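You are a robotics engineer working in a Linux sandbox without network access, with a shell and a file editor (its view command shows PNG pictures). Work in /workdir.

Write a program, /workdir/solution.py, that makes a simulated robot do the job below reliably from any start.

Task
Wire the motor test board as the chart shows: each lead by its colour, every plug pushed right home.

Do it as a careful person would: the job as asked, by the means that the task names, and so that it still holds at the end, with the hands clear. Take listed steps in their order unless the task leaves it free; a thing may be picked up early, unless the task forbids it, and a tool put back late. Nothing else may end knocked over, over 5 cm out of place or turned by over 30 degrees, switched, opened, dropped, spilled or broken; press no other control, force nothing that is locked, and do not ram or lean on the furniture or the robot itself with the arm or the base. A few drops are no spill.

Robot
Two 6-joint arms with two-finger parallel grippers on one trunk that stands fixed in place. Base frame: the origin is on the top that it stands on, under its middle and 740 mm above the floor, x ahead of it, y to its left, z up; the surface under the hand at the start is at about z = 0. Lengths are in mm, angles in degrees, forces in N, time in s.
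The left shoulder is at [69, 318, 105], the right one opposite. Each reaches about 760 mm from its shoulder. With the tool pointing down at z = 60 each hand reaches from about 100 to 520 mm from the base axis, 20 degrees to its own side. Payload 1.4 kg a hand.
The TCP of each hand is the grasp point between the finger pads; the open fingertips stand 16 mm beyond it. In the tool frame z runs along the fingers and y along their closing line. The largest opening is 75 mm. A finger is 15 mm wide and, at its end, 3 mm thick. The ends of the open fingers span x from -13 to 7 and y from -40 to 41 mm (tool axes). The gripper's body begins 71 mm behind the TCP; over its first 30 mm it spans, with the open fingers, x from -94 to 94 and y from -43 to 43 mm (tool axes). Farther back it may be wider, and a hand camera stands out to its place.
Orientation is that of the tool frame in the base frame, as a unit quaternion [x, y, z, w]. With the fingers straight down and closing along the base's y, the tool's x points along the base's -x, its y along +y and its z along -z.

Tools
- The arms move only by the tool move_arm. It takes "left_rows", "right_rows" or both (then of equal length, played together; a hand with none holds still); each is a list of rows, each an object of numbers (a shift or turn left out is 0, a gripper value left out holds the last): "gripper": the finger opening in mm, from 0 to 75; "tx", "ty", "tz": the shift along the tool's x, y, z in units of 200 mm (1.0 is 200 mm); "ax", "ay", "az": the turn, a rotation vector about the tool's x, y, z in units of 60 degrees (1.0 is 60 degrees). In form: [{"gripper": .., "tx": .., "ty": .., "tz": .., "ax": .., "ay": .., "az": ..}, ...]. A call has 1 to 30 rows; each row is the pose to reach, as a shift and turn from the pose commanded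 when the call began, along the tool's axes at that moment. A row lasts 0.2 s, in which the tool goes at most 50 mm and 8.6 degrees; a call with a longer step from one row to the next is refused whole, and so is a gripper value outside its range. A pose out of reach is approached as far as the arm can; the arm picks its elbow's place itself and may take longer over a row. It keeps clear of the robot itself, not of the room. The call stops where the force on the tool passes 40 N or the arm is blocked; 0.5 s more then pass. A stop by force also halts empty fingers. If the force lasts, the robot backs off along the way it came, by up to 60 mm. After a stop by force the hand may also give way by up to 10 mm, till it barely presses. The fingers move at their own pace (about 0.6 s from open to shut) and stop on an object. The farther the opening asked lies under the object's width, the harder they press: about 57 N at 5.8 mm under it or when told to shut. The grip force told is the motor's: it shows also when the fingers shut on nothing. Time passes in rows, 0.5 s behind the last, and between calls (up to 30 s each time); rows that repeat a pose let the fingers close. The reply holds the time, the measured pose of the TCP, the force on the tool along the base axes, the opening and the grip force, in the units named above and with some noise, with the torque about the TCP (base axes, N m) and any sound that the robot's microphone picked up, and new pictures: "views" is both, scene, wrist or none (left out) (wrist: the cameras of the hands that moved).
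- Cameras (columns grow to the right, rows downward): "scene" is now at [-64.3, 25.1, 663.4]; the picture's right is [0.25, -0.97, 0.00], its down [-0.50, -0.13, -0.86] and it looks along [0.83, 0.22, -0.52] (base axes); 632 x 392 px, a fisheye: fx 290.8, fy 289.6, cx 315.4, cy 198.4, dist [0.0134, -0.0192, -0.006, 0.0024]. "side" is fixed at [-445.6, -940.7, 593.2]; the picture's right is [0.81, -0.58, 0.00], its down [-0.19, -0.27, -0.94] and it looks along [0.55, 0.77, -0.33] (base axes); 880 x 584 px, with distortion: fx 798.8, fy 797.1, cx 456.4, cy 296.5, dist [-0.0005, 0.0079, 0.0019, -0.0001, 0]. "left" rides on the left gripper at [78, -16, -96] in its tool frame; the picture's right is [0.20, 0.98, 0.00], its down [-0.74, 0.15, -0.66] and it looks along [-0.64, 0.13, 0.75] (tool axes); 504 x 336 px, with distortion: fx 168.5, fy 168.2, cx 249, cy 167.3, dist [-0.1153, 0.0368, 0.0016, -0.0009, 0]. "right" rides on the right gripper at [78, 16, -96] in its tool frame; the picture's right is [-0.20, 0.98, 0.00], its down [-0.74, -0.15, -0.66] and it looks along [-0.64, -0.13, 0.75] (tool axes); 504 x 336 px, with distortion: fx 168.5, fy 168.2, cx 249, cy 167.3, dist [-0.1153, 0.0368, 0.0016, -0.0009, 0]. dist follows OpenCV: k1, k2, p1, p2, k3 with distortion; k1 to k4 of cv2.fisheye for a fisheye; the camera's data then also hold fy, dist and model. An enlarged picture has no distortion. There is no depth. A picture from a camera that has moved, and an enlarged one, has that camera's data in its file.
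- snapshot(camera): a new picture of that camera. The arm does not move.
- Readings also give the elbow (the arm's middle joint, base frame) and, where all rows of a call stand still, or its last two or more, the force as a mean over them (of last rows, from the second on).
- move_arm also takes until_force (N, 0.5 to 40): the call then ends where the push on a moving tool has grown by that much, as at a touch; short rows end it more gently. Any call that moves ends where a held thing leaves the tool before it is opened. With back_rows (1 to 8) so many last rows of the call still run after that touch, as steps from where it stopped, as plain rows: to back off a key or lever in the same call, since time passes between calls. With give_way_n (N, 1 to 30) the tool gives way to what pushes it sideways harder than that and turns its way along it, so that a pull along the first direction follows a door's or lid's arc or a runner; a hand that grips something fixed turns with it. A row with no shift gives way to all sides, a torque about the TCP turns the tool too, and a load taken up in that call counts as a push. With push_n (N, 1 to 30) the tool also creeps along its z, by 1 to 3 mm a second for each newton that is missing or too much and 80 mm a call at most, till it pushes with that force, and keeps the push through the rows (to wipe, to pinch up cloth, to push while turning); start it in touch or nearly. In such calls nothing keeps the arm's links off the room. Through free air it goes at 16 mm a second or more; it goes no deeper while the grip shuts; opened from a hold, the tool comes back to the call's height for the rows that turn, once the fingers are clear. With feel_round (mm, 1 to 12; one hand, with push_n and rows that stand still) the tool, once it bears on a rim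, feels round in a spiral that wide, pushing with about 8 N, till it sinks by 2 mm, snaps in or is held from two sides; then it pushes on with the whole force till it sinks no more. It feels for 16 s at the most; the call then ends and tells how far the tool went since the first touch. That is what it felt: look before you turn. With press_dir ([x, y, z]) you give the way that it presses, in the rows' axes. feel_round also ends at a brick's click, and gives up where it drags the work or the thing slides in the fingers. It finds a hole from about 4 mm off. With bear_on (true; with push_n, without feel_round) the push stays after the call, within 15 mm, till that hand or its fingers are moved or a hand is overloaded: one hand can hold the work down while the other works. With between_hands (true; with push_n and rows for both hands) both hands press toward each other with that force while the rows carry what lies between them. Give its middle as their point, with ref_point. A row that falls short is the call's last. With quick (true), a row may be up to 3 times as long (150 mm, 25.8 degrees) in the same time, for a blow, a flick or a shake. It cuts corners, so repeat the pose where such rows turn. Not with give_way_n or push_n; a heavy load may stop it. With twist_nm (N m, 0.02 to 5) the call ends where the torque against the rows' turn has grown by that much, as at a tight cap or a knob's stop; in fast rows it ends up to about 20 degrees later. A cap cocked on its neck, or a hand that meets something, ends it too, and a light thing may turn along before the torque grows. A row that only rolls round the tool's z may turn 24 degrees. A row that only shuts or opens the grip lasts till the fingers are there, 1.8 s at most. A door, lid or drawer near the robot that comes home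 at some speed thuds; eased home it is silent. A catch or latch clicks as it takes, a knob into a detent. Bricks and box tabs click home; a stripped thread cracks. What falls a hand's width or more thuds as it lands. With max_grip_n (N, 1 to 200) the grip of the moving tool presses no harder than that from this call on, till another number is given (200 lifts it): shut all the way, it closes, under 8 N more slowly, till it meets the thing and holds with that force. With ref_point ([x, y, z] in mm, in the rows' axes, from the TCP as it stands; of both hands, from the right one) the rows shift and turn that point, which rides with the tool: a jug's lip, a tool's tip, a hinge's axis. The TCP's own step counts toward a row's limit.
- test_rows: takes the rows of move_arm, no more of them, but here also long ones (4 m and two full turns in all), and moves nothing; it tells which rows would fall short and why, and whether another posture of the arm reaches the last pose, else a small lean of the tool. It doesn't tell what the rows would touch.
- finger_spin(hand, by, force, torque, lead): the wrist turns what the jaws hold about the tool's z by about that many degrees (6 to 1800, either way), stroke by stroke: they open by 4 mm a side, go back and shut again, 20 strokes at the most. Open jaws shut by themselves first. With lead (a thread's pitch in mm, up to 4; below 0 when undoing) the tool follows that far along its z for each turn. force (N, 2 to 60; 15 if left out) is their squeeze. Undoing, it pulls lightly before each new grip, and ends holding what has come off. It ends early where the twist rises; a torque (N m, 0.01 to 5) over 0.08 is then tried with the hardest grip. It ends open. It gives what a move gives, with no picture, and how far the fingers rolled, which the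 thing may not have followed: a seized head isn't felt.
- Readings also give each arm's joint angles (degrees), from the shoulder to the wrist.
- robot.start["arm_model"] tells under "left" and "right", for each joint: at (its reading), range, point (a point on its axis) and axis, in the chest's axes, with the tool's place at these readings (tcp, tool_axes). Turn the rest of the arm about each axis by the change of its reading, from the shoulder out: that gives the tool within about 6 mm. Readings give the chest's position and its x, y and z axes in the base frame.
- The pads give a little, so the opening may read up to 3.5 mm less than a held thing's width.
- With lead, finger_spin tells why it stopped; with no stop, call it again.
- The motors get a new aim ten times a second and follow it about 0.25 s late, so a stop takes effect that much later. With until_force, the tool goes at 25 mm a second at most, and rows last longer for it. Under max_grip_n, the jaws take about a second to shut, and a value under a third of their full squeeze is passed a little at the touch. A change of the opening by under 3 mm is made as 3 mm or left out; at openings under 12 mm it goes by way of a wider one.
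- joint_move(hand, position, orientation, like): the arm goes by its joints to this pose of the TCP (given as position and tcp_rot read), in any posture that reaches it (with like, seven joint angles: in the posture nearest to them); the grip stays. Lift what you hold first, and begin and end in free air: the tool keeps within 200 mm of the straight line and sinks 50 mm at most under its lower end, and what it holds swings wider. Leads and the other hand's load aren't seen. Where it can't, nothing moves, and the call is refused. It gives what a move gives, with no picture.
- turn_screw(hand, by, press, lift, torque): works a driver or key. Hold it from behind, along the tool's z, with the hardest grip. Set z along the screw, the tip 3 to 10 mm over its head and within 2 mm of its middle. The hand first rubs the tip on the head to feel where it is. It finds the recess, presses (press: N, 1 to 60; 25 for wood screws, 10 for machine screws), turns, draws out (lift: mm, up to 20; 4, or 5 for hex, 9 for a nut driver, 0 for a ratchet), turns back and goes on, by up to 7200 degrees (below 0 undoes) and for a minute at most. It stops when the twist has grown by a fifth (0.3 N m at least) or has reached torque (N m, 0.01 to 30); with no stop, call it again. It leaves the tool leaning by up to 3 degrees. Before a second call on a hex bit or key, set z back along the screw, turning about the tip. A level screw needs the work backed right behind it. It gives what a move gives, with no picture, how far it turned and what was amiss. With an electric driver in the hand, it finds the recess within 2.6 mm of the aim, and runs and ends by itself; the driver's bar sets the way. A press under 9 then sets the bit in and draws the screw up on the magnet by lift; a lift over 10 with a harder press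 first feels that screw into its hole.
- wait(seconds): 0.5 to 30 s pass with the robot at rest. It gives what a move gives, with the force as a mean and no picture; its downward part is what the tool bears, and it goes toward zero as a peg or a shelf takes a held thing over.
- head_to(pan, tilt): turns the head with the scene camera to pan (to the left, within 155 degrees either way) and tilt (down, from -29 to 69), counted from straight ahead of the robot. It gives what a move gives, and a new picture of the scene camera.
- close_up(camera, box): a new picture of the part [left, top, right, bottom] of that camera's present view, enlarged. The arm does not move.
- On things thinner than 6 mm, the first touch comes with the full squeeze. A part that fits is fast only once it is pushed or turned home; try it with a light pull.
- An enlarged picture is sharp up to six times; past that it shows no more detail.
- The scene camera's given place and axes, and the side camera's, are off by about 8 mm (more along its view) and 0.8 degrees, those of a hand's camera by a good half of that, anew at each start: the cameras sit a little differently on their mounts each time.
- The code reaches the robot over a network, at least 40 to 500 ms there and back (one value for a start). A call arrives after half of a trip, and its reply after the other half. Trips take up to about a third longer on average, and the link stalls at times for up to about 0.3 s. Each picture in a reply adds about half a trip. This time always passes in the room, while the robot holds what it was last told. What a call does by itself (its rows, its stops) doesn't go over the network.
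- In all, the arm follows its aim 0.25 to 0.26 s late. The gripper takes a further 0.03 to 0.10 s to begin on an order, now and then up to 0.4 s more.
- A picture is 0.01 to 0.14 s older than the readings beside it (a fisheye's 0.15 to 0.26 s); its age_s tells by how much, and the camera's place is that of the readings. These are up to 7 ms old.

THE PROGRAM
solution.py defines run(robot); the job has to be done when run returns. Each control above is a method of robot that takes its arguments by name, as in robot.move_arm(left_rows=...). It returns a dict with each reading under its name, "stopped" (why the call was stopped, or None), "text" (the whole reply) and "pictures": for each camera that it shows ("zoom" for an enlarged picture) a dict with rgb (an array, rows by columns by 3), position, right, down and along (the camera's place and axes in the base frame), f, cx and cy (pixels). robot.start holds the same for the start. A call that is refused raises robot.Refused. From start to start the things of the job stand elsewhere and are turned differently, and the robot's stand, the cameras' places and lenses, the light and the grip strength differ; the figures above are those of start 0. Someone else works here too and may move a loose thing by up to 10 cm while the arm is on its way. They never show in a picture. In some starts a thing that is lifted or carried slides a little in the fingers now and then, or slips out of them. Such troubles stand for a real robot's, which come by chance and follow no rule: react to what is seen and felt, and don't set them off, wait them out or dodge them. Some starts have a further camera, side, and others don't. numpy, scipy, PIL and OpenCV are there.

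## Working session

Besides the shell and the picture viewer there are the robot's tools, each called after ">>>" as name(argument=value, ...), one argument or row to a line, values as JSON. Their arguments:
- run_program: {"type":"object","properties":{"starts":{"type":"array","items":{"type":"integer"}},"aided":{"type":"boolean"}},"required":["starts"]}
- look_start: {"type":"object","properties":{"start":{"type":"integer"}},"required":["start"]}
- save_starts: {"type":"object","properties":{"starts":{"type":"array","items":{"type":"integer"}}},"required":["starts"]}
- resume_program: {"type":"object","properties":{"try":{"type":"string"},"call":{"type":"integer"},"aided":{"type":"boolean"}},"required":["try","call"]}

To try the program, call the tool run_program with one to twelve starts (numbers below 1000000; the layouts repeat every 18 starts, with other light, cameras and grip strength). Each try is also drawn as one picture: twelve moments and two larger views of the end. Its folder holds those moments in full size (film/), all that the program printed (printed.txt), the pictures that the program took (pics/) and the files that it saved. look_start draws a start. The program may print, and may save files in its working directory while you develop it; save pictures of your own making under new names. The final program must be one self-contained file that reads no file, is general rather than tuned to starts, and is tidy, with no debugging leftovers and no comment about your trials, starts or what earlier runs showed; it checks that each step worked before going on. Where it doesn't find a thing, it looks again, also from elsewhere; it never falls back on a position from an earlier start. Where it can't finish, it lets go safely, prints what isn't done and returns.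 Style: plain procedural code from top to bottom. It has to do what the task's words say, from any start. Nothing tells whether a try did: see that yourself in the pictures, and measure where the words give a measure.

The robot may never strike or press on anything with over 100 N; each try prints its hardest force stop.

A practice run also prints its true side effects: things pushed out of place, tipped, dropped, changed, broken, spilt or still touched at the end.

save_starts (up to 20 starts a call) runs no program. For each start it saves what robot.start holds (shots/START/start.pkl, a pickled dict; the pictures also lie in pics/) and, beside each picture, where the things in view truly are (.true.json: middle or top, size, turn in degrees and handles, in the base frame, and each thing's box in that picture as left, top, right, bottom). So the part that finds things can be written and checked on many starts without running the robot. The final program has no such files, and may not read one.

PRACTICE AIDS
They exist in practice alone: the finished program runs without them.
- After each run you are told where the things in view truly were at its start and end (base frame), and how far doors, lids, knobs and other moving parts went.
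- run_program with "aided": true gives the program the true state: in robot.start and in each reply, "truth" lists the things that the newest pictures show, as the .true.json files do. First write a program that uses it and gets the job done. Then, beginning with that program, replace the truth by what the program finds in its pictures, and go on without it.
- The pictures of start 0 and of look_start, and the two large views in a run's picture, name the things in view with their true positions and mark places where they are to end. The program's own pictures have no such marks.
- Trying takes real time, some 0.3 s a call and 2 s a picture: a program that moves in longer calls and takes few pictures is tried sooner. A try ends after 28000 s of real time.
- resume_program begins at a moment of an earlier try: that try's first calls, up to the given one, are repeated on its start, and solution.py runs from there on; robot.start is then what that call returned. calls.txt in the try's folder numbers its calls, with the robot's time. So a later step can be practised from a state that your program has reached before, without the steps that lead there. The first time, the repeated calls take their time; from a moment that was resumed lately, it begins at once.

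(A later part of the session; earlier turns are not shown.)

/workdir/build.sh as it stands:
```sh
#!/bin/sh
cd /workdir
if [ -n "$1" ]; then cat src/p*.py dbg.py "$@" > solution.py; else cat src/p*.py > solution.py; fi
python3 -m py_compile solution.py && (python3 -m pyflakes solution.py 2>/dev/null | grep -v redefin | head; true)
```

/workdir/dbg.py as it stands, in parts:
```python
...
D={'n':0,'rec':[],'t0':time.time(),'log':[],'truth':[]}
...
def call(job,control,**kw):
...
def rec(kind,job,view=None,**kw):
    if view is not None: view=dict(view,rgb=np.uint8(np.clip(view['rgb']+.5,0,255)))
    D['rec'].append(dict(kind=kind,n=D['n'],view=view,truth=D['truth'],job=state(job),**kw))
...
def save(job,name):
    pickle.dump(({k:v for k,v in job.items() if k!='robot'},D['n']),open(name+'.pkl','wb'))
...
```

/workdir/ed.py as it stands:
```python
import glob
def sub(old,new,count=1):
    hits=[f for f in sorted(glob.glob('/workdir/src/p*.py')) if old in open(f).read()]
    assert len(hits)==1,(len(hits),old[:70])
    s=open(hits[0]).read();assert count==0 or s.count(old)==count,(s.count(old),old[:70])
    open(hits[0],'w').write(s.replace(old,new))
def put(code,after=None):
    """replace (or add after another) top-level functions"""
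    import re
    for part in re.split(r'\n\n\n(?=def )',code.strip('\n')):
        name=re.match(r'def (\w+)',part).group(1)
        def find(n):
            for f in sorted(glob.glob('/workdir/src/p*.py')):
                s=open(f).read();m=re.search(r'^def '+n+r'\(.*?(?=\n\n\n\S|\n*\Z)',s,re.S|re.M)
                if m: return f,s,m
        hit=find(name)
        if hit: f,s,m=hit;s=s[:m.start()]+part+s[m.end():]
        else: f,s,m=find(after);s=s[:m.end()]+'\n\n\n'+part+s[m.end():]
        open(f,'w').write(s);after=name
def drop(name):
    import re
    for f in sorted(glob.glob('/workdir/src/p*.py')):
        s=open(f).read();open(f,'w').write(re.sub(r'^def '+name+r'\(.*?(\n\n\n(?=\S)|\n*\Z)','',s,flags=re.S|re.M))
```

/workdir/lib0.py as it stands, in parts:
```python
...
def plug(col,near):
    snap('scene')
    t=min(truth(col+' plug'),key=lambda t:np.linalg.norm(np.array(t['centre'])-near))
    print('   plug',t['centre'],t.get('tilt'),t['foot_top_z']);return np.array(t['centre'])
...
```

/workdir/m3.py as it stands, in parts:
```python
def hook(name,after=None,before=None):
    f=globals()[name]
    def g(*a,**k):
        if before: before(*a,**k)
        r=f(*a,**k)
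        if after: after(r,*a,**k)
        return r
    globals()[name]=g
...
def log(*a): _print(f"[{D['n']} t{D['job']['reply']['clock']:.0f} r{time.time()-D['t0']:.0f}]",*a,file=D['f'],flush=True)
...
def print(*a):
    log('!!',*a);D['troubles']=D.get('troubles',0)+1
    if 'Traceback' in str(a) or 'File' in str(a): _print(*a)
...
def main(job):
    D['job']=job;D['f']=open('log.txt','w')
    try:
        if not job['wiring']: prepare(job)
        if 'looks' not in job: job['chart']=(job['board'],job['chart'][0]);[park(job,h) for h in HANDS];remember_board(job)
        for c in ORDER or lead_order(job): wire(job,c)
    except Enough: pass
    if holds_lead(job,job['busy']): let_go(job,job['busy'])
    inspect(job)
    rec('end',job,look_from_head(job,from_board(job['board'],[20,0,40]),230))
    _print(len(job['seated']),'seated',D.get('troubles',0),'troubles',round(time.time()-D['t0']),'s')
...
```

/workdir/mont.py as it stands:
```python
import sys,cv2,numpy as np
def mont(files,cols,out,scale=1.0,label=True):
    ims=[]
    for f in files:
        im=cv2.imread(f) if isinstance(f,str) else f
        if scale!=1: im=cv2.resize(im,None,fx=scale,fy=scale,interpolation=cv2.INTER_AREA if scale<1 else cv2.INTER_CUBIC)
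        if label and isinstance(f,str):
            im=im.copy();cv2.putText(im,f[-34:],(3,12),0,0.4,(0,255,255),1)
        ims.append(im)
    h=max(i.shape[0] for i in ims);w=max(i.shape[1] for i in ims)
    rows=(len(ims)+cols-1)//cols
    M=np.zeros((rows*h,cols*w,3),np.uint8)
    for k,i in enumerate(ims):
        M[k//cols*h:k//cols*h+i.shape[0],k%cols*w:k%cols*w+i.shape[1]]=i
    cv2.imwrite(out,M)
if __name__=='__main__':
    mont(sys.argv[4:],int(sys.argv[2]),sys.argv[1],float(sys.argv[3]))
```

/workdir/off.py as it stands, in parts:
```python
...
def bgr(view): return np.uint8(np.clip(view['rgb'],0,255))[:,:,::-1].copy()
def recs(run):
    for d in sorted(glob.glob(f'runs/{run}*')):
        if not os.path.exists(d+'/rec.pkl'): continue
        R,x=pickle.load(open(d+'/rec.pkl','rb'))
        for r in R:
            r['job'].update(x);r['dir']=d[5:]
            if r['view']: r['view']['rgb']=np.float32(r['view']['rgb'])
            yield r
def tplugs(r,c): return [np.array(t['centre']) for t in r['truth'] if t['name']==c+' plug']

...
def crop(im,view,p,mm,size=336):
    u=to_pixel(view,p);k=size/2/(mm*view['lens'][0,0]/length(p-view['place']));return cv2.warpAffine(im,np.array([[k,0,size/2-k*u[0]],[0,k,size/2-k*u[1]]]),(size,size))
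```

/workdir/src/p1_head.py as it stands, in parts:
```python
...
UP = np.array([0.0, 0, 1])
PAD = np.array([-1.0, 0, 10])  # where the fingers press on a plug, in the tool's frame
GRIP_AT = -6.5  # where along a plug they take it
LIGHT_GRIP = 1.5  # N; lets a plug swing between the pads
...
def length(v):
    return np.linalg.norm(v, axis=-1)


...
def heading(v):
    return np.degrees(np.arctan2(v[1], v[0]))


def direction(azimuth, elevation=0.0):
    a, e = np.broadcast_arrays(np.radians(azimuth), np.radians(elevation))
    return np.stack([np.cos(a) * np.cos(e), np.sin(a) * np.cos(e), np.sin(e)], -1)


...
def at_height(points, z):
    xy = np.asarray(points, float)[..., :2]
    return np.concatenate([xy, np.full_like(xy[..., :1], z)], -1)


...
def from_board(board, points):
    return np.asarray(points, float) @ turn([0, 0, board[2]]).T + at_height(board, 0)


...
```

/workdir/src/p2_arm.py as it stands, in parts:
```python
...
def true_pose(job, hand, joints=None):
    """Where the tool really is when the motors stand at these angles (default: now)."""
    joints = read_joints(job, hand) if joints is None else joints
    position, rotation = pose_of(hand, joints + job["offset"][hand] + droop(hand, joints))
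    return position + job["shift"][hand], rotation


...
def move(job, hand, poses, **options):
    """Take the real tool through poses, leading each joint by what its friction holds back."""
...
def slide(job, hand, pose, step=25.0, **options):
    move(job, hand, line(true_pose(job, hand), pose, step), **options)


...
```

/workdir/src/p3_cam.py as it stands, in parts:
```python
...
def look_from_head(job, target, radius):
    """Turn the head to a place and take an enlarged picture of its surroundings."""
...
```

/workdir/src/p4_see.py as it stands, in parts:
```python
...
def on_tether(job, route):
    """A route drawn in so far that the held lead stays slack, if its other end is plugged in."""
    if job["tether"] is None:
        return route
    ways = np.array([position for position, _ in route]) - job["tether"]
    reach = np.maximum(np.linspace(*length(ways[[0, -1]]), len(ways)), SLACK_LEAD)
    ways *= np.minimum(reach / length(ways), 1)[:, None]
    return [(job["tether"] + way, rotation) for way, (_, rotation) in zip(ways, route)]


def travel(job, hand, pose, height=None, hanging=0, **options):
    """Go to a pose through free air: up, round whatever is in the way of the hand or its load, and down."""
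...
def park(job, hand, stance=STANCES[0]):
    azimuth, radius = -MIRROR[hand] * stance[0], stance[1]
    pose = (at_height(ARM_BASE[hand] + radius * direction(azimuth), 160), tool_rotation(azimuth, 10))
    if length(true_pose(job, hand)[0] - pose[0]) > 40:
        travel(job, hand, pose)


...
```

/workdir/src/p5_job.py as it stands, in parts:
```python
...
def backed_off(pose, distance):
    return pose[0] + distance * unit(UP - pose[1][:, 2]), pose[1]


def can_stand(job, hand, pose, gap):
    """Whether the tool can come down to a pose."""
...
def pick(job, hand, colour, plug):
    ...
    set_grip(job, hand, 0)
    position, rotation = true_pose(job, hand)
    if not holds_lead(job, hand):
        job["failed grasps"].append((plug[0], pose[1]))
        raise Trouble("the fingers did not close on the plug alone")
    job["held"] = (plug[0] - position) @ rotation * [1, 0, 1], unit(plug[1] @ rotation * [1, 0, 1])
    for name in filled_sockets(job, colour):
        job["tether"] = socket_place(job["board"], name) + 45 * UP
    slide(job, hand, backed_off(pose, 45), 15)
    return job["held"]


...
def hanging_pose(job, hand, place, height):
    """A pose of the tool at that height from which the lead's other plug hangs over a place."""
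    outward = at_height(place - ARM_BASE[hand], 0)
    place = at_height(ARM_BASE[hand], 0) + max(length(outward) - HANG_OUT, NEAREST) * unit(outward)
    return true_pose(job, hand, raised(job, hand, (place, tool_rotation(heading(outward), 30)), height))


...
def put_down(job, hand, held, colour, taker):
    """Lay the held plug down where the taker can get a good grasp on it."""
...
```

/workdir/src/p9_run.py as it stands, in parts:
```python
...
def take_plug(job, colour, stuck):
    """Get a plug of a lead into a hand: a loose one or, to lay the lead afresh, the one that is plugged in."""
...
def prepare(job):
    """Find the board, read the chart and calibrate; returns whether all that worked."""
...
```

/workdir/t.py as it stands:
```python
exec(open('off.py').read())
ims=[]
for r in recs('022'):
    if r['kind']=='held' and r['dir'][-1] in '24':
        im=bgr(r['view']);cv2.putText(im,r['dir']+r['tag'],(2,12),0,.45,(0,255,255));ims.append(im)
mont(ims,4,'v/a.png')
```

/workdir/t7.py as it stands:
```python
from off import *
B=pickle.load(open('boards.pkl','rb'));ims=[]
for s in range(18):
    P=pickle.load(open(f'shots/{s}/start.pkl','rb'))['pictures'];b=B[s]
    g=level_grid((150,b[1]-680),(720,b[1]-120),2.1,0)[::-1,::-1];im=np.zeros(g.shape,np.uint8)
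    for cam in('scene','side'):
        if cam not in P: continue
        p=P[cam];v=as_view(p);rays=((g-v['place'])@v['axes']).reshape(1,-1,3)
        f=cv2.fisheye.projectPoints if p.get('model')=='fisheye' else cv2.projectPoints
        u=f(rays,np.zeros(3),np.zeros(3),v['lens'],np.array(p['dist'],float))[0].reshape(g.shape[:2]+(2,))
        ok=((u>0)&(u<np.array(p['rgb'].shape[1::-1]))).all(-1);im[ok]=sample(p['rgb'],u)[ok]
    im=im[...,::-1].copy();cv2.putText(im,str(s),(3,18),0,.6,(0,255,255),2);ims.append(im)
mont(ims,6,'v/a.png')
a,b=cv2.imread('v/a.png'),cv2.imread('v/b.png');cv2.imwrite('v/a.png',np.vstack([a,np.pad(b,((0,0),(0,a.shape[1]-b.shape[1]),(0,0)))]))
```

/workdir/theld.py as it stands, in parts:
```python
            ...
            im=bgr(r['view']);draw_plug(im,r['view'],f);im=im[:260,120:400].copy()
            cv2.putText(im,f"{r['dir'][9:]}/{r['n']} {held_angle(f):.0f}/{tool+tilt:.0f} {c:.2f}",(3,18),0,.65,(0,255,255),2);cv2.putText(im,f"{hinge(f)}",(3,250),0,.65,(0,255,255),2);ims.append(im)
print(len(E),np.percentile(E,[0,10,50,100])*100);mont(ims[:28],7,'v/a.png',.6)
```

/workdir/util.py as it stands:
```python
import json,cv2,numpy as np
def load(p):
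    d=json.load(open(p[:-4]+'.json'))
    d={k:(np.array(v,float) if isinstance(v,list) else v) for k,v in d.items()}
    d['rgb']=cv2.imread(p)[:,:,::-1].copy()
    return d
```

View /workdir/v/a.png

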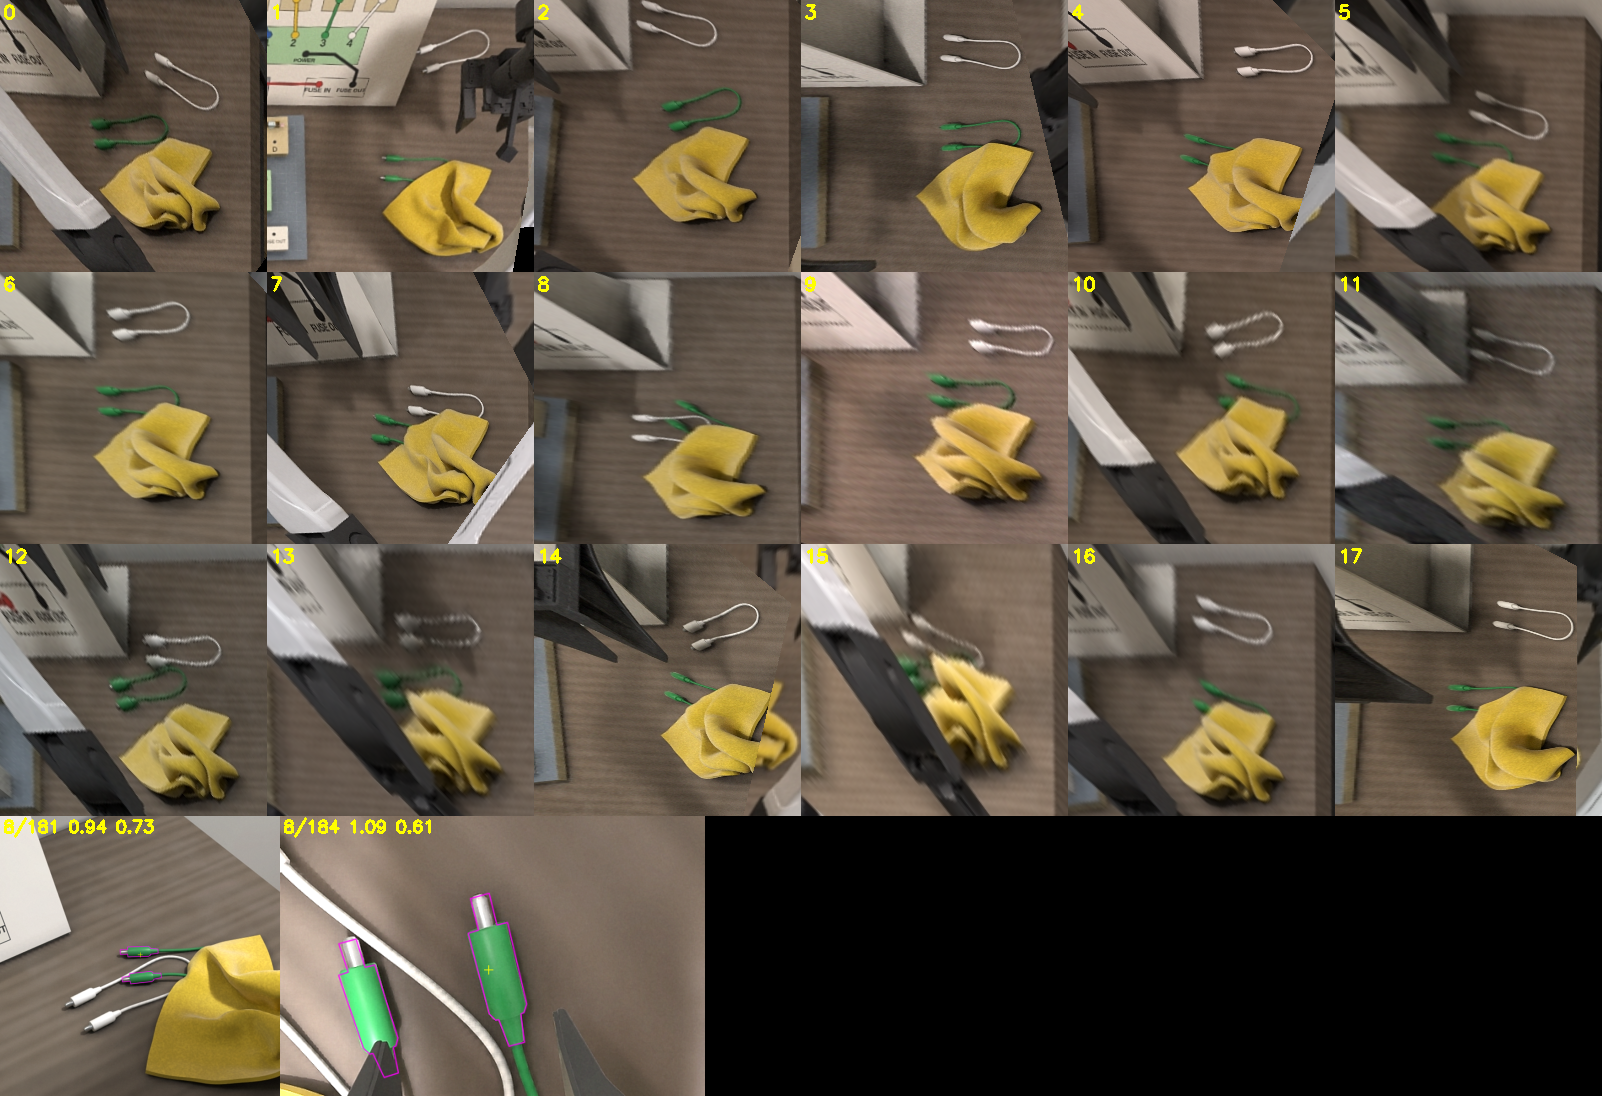

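```bash
cd /workdir && python3 -c "
import json,glob
T={}
for f in glob.glob('shots/8/pics/*.true.json'):
    for t in json.load(open(f))['things']: T[t['name']]=t
print(list(T))
"; ls runs/034_start8/film runs/034_start8/pics | head -40 | tr '\n' ' '; python3 show.py 034_start8:b173,e179,b198,d199,b239,e241,b337,b438
```

```text
['red lead', 'red plug', 'black lead', 'black plug', 'blue lead', 'blue plug', 'yellow lead', 'yellow plug', 'green lead', 'green plug', 'white lead']
runs/034_start8/film: 00_0s.png 01_158s.png 02_356s.png 03_571s.png 04_700s.png 05_819s.png 06_952s.png 07_1026s.png 08_1084s.png 09_1094s.png 10_1170s.png 11_1197s.png  runs/034_start8/pics: 000_left.json 000_left.png 000_right.json 000_right.png 000_scene.json 000_scene.png 000_side.json 000_side.png 001_scene.json 001_scene.png 002_zoom.json 002_zoom.png 008_scene.json 008_scene.png 009_zoom.json 009_zoom.png 010_scene.json 010_scene.png 011_zoom.json 011_zoom.png 012_scene.json 012_scene.png 013_zoom.json 013_zoom.png 014_scene.json 
```

View /workdir/v/a.png

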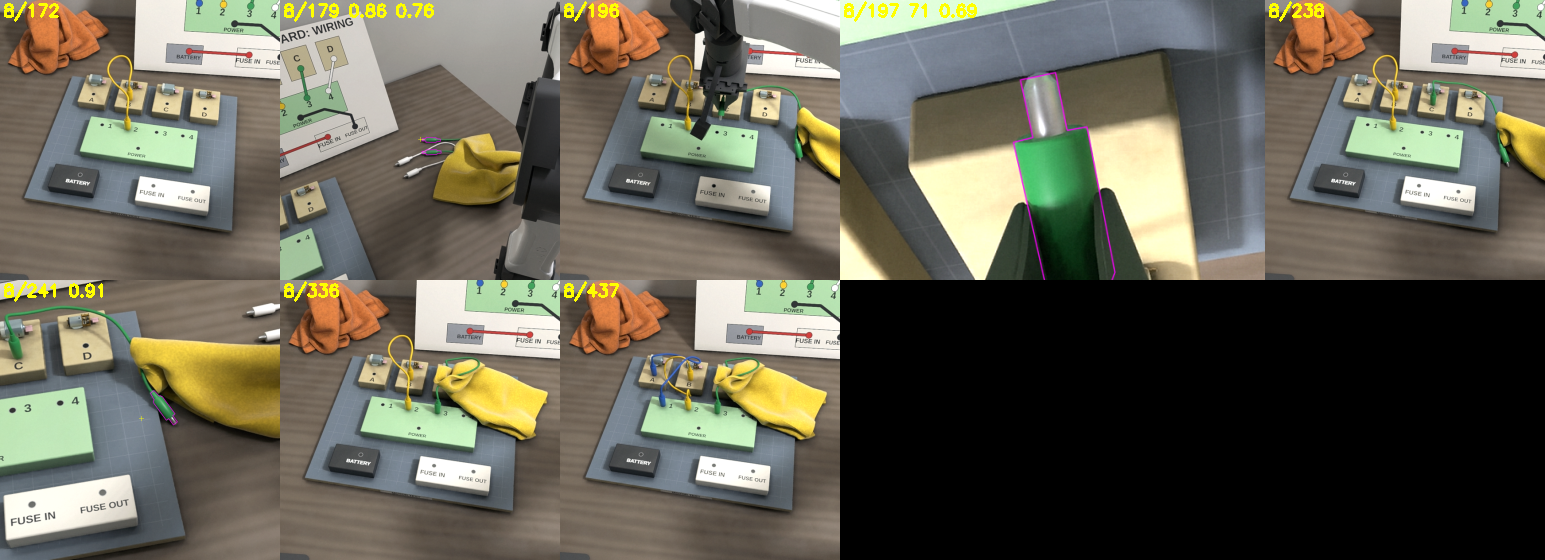

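```bash
cd /workdir && cat > e1.py <<'EOF'
from ed import *
sub("GRIP_AT = -6.5  #","GRIP_AT = -10.5  #")
sub('''    slide(job, hand, backed_off(pose, 45), 15)
    return job["held"]
''','''    if job["tether"] is None:
        pose = draw_out(job, hand, pose, plug)
    slide(job, hand, backed_off(pose, 45), 15)
    return job["held"]
''')
put('''
def draw_out(job, hand, pose, plug):
    """If a lead may run under a cloth, draw it away along the table before it is lifted; returns the tool's pose."""
    cloth = at_height(np.argwhere(job["heaps"]) * 5 - [100, 1000], 0)
    cloth = cloth[length(cloth - plug[0] + 55 * plug[1]) < 75]
    if not len(cloth):
        return pose
    away, paths = heading(plug[0] - cloth.mean(0) + 40 * plug[1]), []
    for aside in (0, 20, -20, 40, -40):
        path = [(pose[0] + distance * direction(away + aside) + 12 * UP, pose[1]) for distance in range(0, 151, 15)]
        paths.append(list(itertools.takewhile(lambda each: can_stand(job, hand, each, 40), path)))
    path = max(paths, key=len)
    move(job, hand, path, step=8)
    return path[-1] if path else pose
''',after='holds_lead')
EOF
python3 e1.py; cat > m8.py <<'EOF'
def main(job):
    D['job']=job;D['f']=open('log.txt','w');D['c']='green'
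    if not job['wiring']: prepare(job)
    call(job,'wait',seconds=.5);save(job,f"job{D['n']}")
    spot=from_board(job['board'],[90,-420,0])
    def pic(*a): rec('end',job,look_from_head(job,spot,220))
    pic()
    hook('draw_out',lambda r,job,h,p,pl:(log(' drawn',r[0]-p[0]),pic()))
    hand,held=take_plug(job,'green',False)
    travel(job,hand,hanging_pose(job,hand,from_board(job['board'],[-50,-300,0]),300),300);pic()
    put_down(job,hand,held,'green',hand);park(job,hand);pic()
EOF
./build.sh m3.py m8.py
```

```text
(no output)
```

>>> run_program(
  starts=[8,4,7,15],
  aided=true,
)

```text
start 8: the program ran to its end; ended at 156 s after 108 calls; force stops 0; side effects: none; picture: runs/035_start8/film.png
truly, at the start (base frame, mm): red lead middle [198.0, 600.0, 3.0]; red plug middle [148.0, 531.0, 6.0], turned -22.0 degrees; red plug middle [187.0, 516.0, 6.0], turned 159.0 degrees; black lead middle [396.0, 502.0, 3.0]; black plug middle [333.0, 446.0, 6.0], turned -34.0 degrees; black plug middle [368.0, 423.0, 6.0], turned 147.0 degrees; blue lead middle [543.0, 522.0, 3.0]; blue plug middle [494.0, 453.0, 6.0], turned -22.0 degrees; blue plug middle [533.0, 438.0, 6.0], turned 159.0 degrees; yellow lead middle [508.0, 610.0, 3.0]; yellow plug middle [454.0, 546.0, 6.0], turned -26.0 degrees; yellow plug middle [492.0, 527.0, 6.0], turned 155.0 degrees; green lead middle [404.0, -451.0, 4.0]; green plug middle [427.0, -371.0, 7.0], turned -99.0 degrees; green plug middle [466.0, -392.0, 6.0], turned 149.0 degrees; white lead middle [419.0, -383.0, 3.0]
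truly, at the end (base frame, mm): red lead middle [198.0, 600.0, 3.0]; red plug middle [148.0, 531.0, 6.0], turned -22.0 degrees; red plug middle [187.0, 516.0, 6.0], turned 159.0 degrees; black lead middle [396.0, 502.0, 3.0]; black plug middle [333.0, 446.0, 6.0], turned -34.0 degrees; black plug middle [368.0, 423.0, 6.0], turned 147.0 degrees; blue lead middle [543.0, 522.0, 3.0]; blue plug middle [494.0, 453.0, 6.0], turned -22.0 degrees; blue plug middle [533.0, 438.0, 6.0], turned 159.0 degrees; yellow lead middle [508.0, 610.0, 3.0]; yellow plug middle [454.0, 546.0, 6.0], turned -26.0 degrees; yellow plug middle [492.0, 527.0, 6.0], turned 155.0 degrees; green lead middle [269.0, -310.0, 34.0]; green plug middle [334.0, -234.0, 10.0], turned 120.0 degrees; green plug middle [231.0, -263.0, 7.0], turned -35.0 degrees; white lead middle [419.0, -383.0, 3.0]

start 4: the program ran to its end; ended at 155 s after 104 calls; force stops 0; side effects: none; picture: runs/035_start4/film.png
truly, at the start (base frame, mm): red lead middle [209.0, 629.0, 3.0]; red plug middle [157.0, 562.0, 6.0], turned -24.0 degrees; red plug middle [195.0, 545.0, 6.0], turned 157.0 degrees; black lead middle [292.0, 651.0, 3.0]; black plug middle [277.0, 568.0, 6.0], turned 3.0 degrees; black plug middle [320.0, 571.0, 6.0], turned -173.0 degrees; blue lead middle [287.0, 553.0, 3.0]; blue plug middle [317.0, 474.0, 6.0], turned 34.0 degrees; blue plug middle [351.0, 498.0, 6.0], turned -144.0 degrees; yellow lead middle [547.0, 502.0, 3.0]; yellow plug middle [532.0, 419.0, 6.0], turned 4.0 degrees; yellow plug middle [574.0, 422.0, 6.0], turned -175.0 degrees; green lead middle [376.0, -387.0, 3.0]; green plug middle [377.0, -304.0, 7.0], turned -57.0 degrees; green plug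 middle [420.0, -313.0, 6.0], turned 165.0 degrees; white lead middle [590.0, -499.0, 3.0]
truly, at the end (base frame, mm): red lead middle [209.0, 629.0, 3.0]; red plug middle [157.0, 562.0, 6.0], turned -24.0 degrees; red plug middle [195.0, 545.0, 6.0], turned 157.0 degrees; black lead middle [292.0, 651.0, 3.0]; black plug middle [277.0, 568.0, 6.0], turned 3.0 degrees; black plug middle [320.0, 571.0, 6.0], turned -173.0 degrees; blue lead middle [287.0, 553.0, 3.0]; blue plug middle [317.0, 474.0, 6.0], turned 34.0 degrees; blue plug middle [351.0, 498.0, 6.0], turned -144.0 degrees; yellow lead middle [547.0, 502.0, 3.0]; yellow plug middle [532.0, 419.0, 6.0], turned 4.0 degrees; yellow plug middle [574.0, 422.0, 6.0], turned -175.0 degrees; green lead middle [334.0, -259.0, 23.0]; green plug middle [307.0, -243.0, 12.0], turned -118.0 degrees; green plug middle [242.0, -242.0, 8.0], turned -50.0 degrees; white lead middle [590.0, -499.0, 3.0]

start 7: the program ran to its end; ended at 153 s after 103 calls; force stops 0; side effects: none; picture: runs/035_start7/film.png
truly, at the start (base frame, mm): red lead middle [185.0, 653.0, 3.0]; red plug middle [148.0, 577.0, 6.0], turned -12.0 degrees; red plug middle [189.0, 568.0, 6.0], turned 169.0 degrees; black lead middle [329.0, 645.0, 3.0]; black plug middle [287.0, 572.0, 6.0], turned -16.0 degrees; black plug middle [327.0, 561.0, 6.0], turned 165.0 degrees; blue lead middle [476.0, 570.0, 3.0]; blue plug middle [459.0, 506.0, 6.0], turned -28.0 degrees; blue plug middle [497.0, 486.0, 6.0], turned 153.0 degrees; yellow lead middle [564.0, 648.0, 3.0]; yellow plug middle [499.0, 594.0, 6.0], turned -24.0 degrees; yellow plug middle [533.0, 570.0, 6.0], turned 145.0 degrees; green lead middle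 [372.0, -342.0, 4.0]; green plug middle [369.0, -258.0, 7.0], turned -60.0 degrees; green plug middle [410.0, -265.0, 6.0], turned 166.0 degrees; white lead middle [438.0, -417.0, 3.0]
truly, at the end (base frame, mm): red lead middle [185.0, 653.0, 3.0]; red plug middle [148.0, 577.0, 6.0], turned -12.0 degrees; red plug middle [189.0, 568.0, 6.0], turned 169.0 degrees; black lead middle [329.0, 645.0, 3.0]; black plug middle [287.0, 572.0, 6.0], turned -16.0 degrees; black plug middle [327.0, 561.0, 6.0], turned 165.0 degrees; blue lead middle [476.0, 570.0, 3.0]; blue plug middle [459.0, 506.0, 6.0], turned -28.0 degrees; blue plug middle [497.0, 486.0, 6.0], turned 153.0 degrees; yellow lead middle [564.0, 648.0, 3.0]; yellow plug middle [499.0, 594.0, 6.0], turned -24.0 degrees; yellow plug middle [533.0, 570.0, 6.0], turned 145.0 degrees; green lead middle [291.0, -239.0, 37.0]; green plug middle [307.0, -169.0, 11.0], turned 104.0 degrees; green plug middle [216.0, -195.0, 6.0], turned 7.0 degrees; white lead middle [438.0, -417.0, 3.0]

start 15: the program ran to its end; ended at 162 s after 103 calls; force stops 0; side effects: none; picture: runs/035_start15/film.png
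truly, at the start (base frame, mm): red lead middle [155.0, 782.0, 3.0]; red plug middle [126.0, 702.0, 6.0], turned -6.0 degrees; red plug middle [168.0, 698.0, 6.0], turned 175.0 degrees; black lead middle [410.0, 730.0, 3.0]; black plug middle [407.0, 645.0, 6.0], turned 12.0 degrees; black plug middle [448.0, 654.0, 6.0], turned -167.0 degrees; blue lead middle [326.0, 786.0, 3.0]; blue plug middle [291.0, 709.0, 6.0], turned -10.0 degrees; blue plug middle [332.0, 702.0, 6.0], turned 171.0 degrees; yellow lead middle [536.0, 796.0, 3.0]; yellow plug middle [486.0, 728.0, 6.0], turned -22.0 degrees; yellow plug middle [525.0, 712.0, 6.0], turned 159.0 degrees; green lead middle [434.0, -207.0, 3.0]; green plug middle [390.0, -136.0, 6.0], turned 16.0 degrees; green plug middle [429.0, -121.0, 6.0], turned 17.0 degrees; white lead middle [467.0, -221.0, 4.0]
truly, at the end (base frame, mm): red lead middle [155.0, 782.0, 3.0]; red plug middle [126.0, 702.0, 6.0], turned -6.0 degrees; red plug middle [168.0, 698.0, 6.0], turned 175.0 degrees; black lead middle [410.0, 730.0, 3.0]; black plug middle [407.0, 645.0, 6.0], turned 12.0 degrees; black plug middle [448.0, 654.0, 6.0], turned -167.0 degrees; blue lead middle [326.0, 786.0, 3.0]; blue plug middle [291.0, 709.0, 6.0], turned -10.0 degrees; blue plug middle [332.0, 702.0, 6.0], turned 171.0 degrees; yellow lead middle [536.0, 796.0, 3.0]; yellow plug middle [486.0, 728.0, 6.0], turned -22.0 degrees; yellow plug middle [525.0, 712.0, 6.0], turned 159.0 degrees; green lead middle [197.0, -4.0, 5.0]; green plug middle [279.0, -24.0, 6.0], turned -125.0 degrees; green plug middle [248.0, -74.0, 9.0], turned 100.0 degrees; white lead middle [437.0, -131.0, 3.0]
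```

```bash
cd /workdir && grep -h -E "drawn|!!|>>" runs/035*/log.txt | cut -c1-200; cat > ends.py <<'EOF'
from off import *
ims=[]
for r in recs(sys.argv[1]):
    if r['kind']=='end':
        k=int(sys.argv[3]);im=cv2.resize(bgr(r['view']),(k,k),interpolation=cv2.INTER_AREA);cv2.putText(im,f"{r['dir'][9:]}/{r['n']}",(3,16),0,.55,(0,255,255),2);ims.append(im)
mont(ims,int(sys.argv[2]),'v/a.png')
EOF
python3 ends.py 035 4 280
```

```text
[90 t134 r166]  drawn [ 28.6 147.2  12. ]
[91 t133 r166]  drawn [ 20.6 133.4  12. ]
[90 t129 r146]  drawn [ 58.  121.9  12. ]
[93 t127 r163]  drawn [59.9 -3.4 12. ]
```

View /workdir/v/a.png

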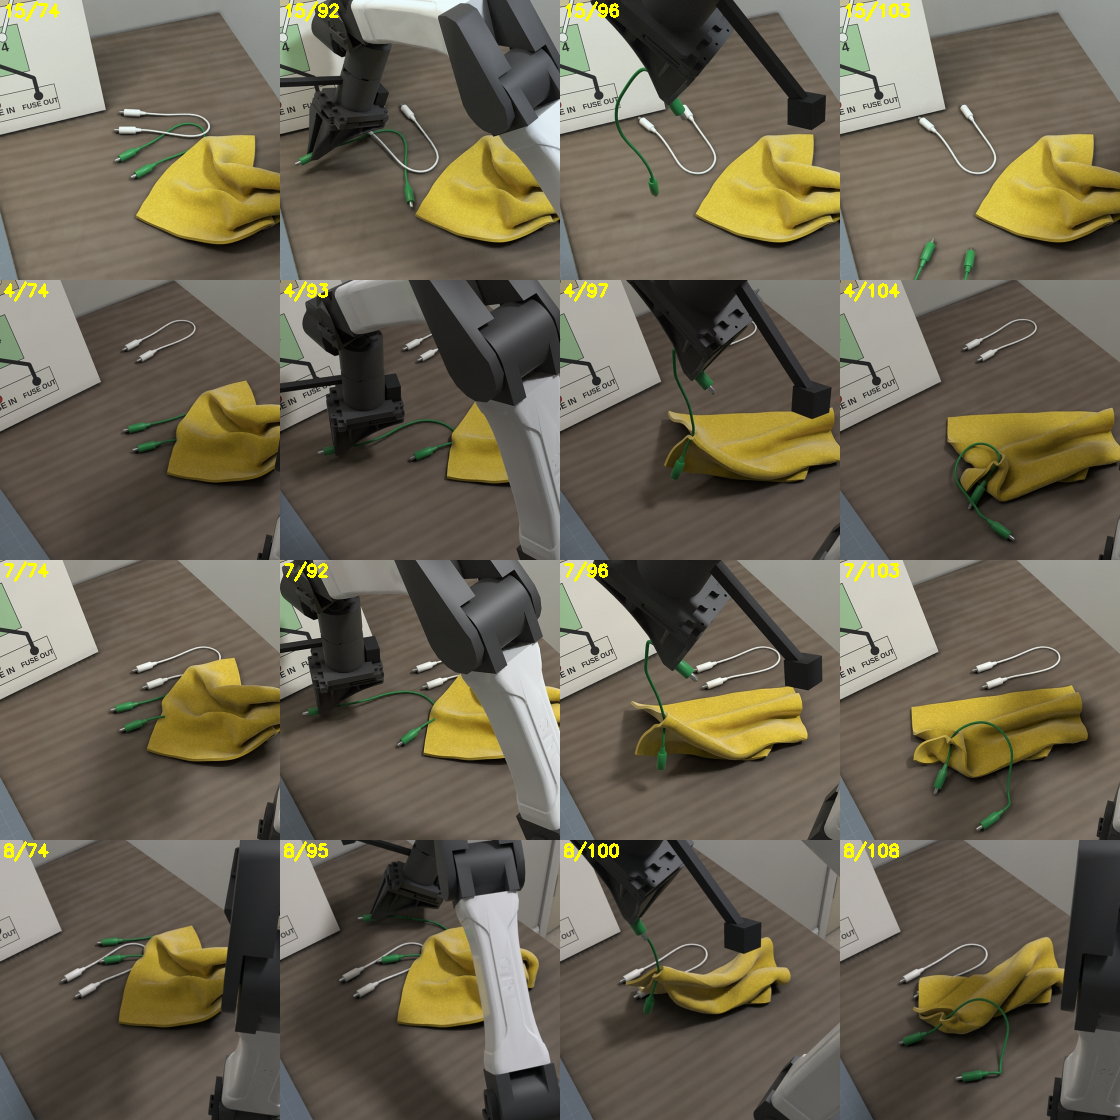

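```bash
cd /workdir && python3 -c "
import json,glob
for s in range(18):
  T={}
  for f in glob.glob(f'shots/{s}/pics/*.true.json'):
    for t in json.load(open(f))['things']: T[t['name']+str(t['centre'])]=t
  print(s,[(t['centre'][2],t.get('tilt'),t.get('size',[0]*3)[2]) for t in T.values() if t['name'].startswith('green')],[(t['name'],t['centre'][2],t.get('tilt')) for t in T.values() if not t['name'].startswith('green') and t['centre'][2] not in(3,6)])
"
sed -e 's/level_grid((150,b\[1\]-680),(720,b\[1\]-120),2.1,0)/level_grid((230,b[1]+100),(760,b[1]+660),2.1,0)/' -e '/^a,b=/d' t7.py > t.py; python3 t.py
```

```text
0 [(3.0, None, 0), (6.0, 90, 45.0), (6.0, 90, 45.0)] []
1 [(3.0, None, 0), (6.0, 90, 45.0), (6.0, 90, 45.0)] []
2 [(3.0, None, 0), (6.0, 90, 45.0), (6.0, 90, 45.0)] []
3 [(3.0, None, 0), (6.0, 90, 45.0), (6.0, 90, 45.0)] []
4 [(3.0, None, 0), (7.0, 87, 45.0), (6.0, 90, 45.0)] []
5 [(3.0, None, 0), (6.0, 90, 45.0), (6.0, 90, 45.0)] []
6 [(3.0, None, 0), (6.0, 90, 45.0), (6.0, 90, 45.0)] []
7 [(4.0, None, 0), (7.0, 83, 45.0), (6.0, 90, 45.0)] []
8 [(4.0, None, 0), (7.0, 84, 45.0), (6.0, 90, 45.0)] []
9 [(3.0, None, 0), (6.0, 90, 45.0), (6.0, 90, 45.0)] [('yellow lead', 4.0, None)]
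10 [(4.0, None, 0), (8.0, 82, 45.0), (6.0, 90, 45.0)] []
11 [(3.0, None, 0), (6.0, 90, 45.0), (6.0, 90, 45.0)] []
12 [(3.0, None, 0), (6.0, 90, 45.0), (6.0, 90, 45.0)] []
13 [(3.0, None, 0), (6.0, 90, 45.0), (6.0, 90, 45.0)] []
14 [(3.0, None, 0), (7.0, 86, 45.0), (6.0, 90, 45.0)] []
15 [(3.0, None, 0), (6.0, 90, 45.0), (6.0, 90, 45.0)] [('white lead', 4.0, None)]
16 [(3.0, None, 0), (7.0, 85, 45.0), (6.0, 90, 45.0)] [('red lead', 4.0, None)]
17 [(4.0, None, 0), (7.0, 84, 45.0), (6.0, 90, 45.0)] []
```

View /workdir/v/a.png

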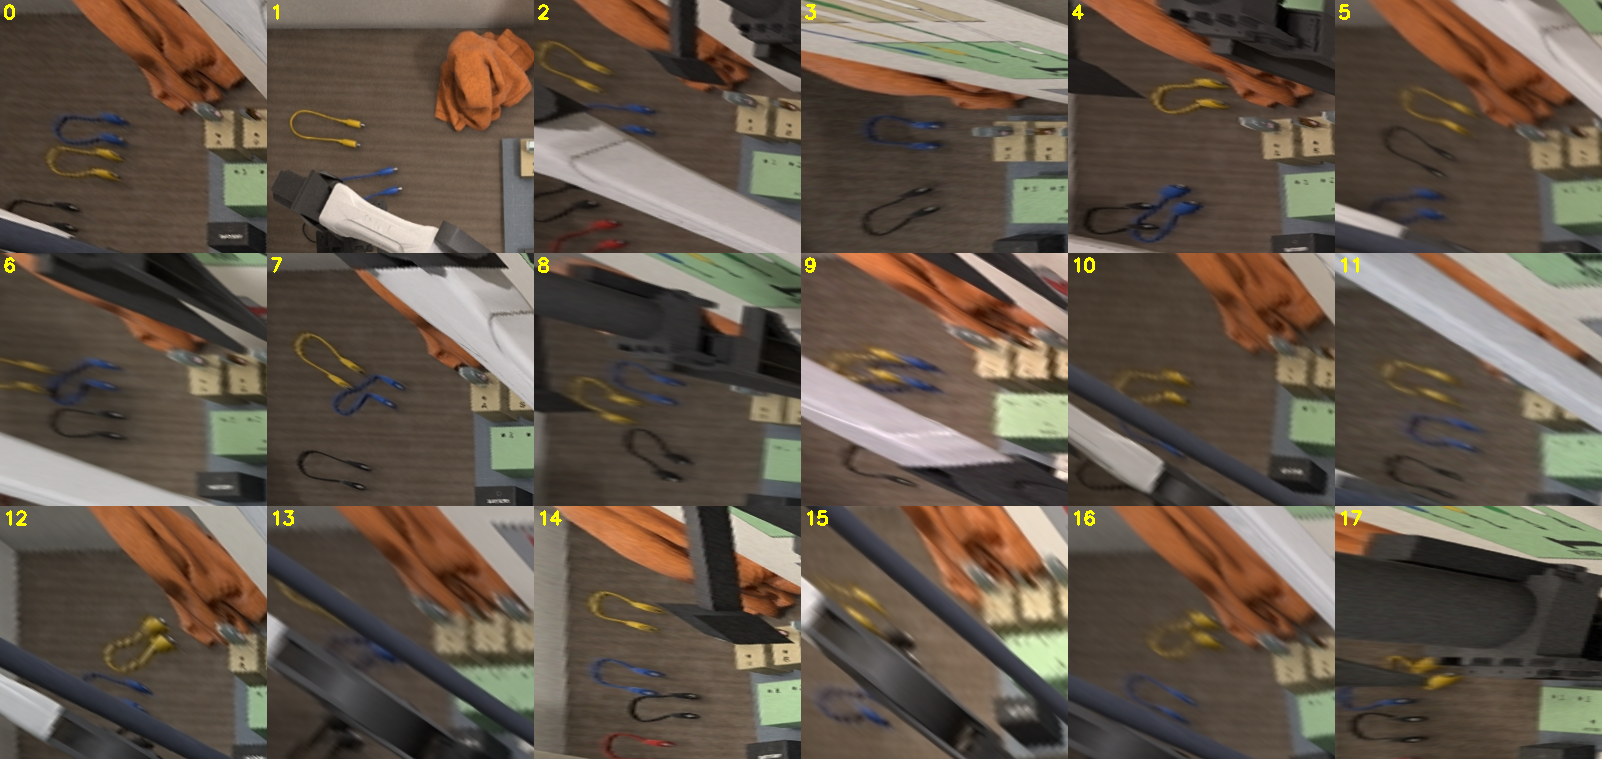

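```bash
cd /workdir && cat > t.py <<'EOF'
from off import *
ims=[]
for r in recs('035'):
    if r['kind']=='end' and r['dir'][-1] in '47':
        T=tplugs(r,'green');h=true_pose(r['job'],'right')[0]
        t=min(T,key=lambda t:length(t-np.array([330,-400,0])));v=r['view'];im=np.uint8(np.clip(bgr(v)*1.4,0,255))
        ims.append(crop(im,v,t+[0,-35,10],62,400))
mont(ims,4,'v/a.png')
EOF
python3 t.py
```

```text
(no output)
```

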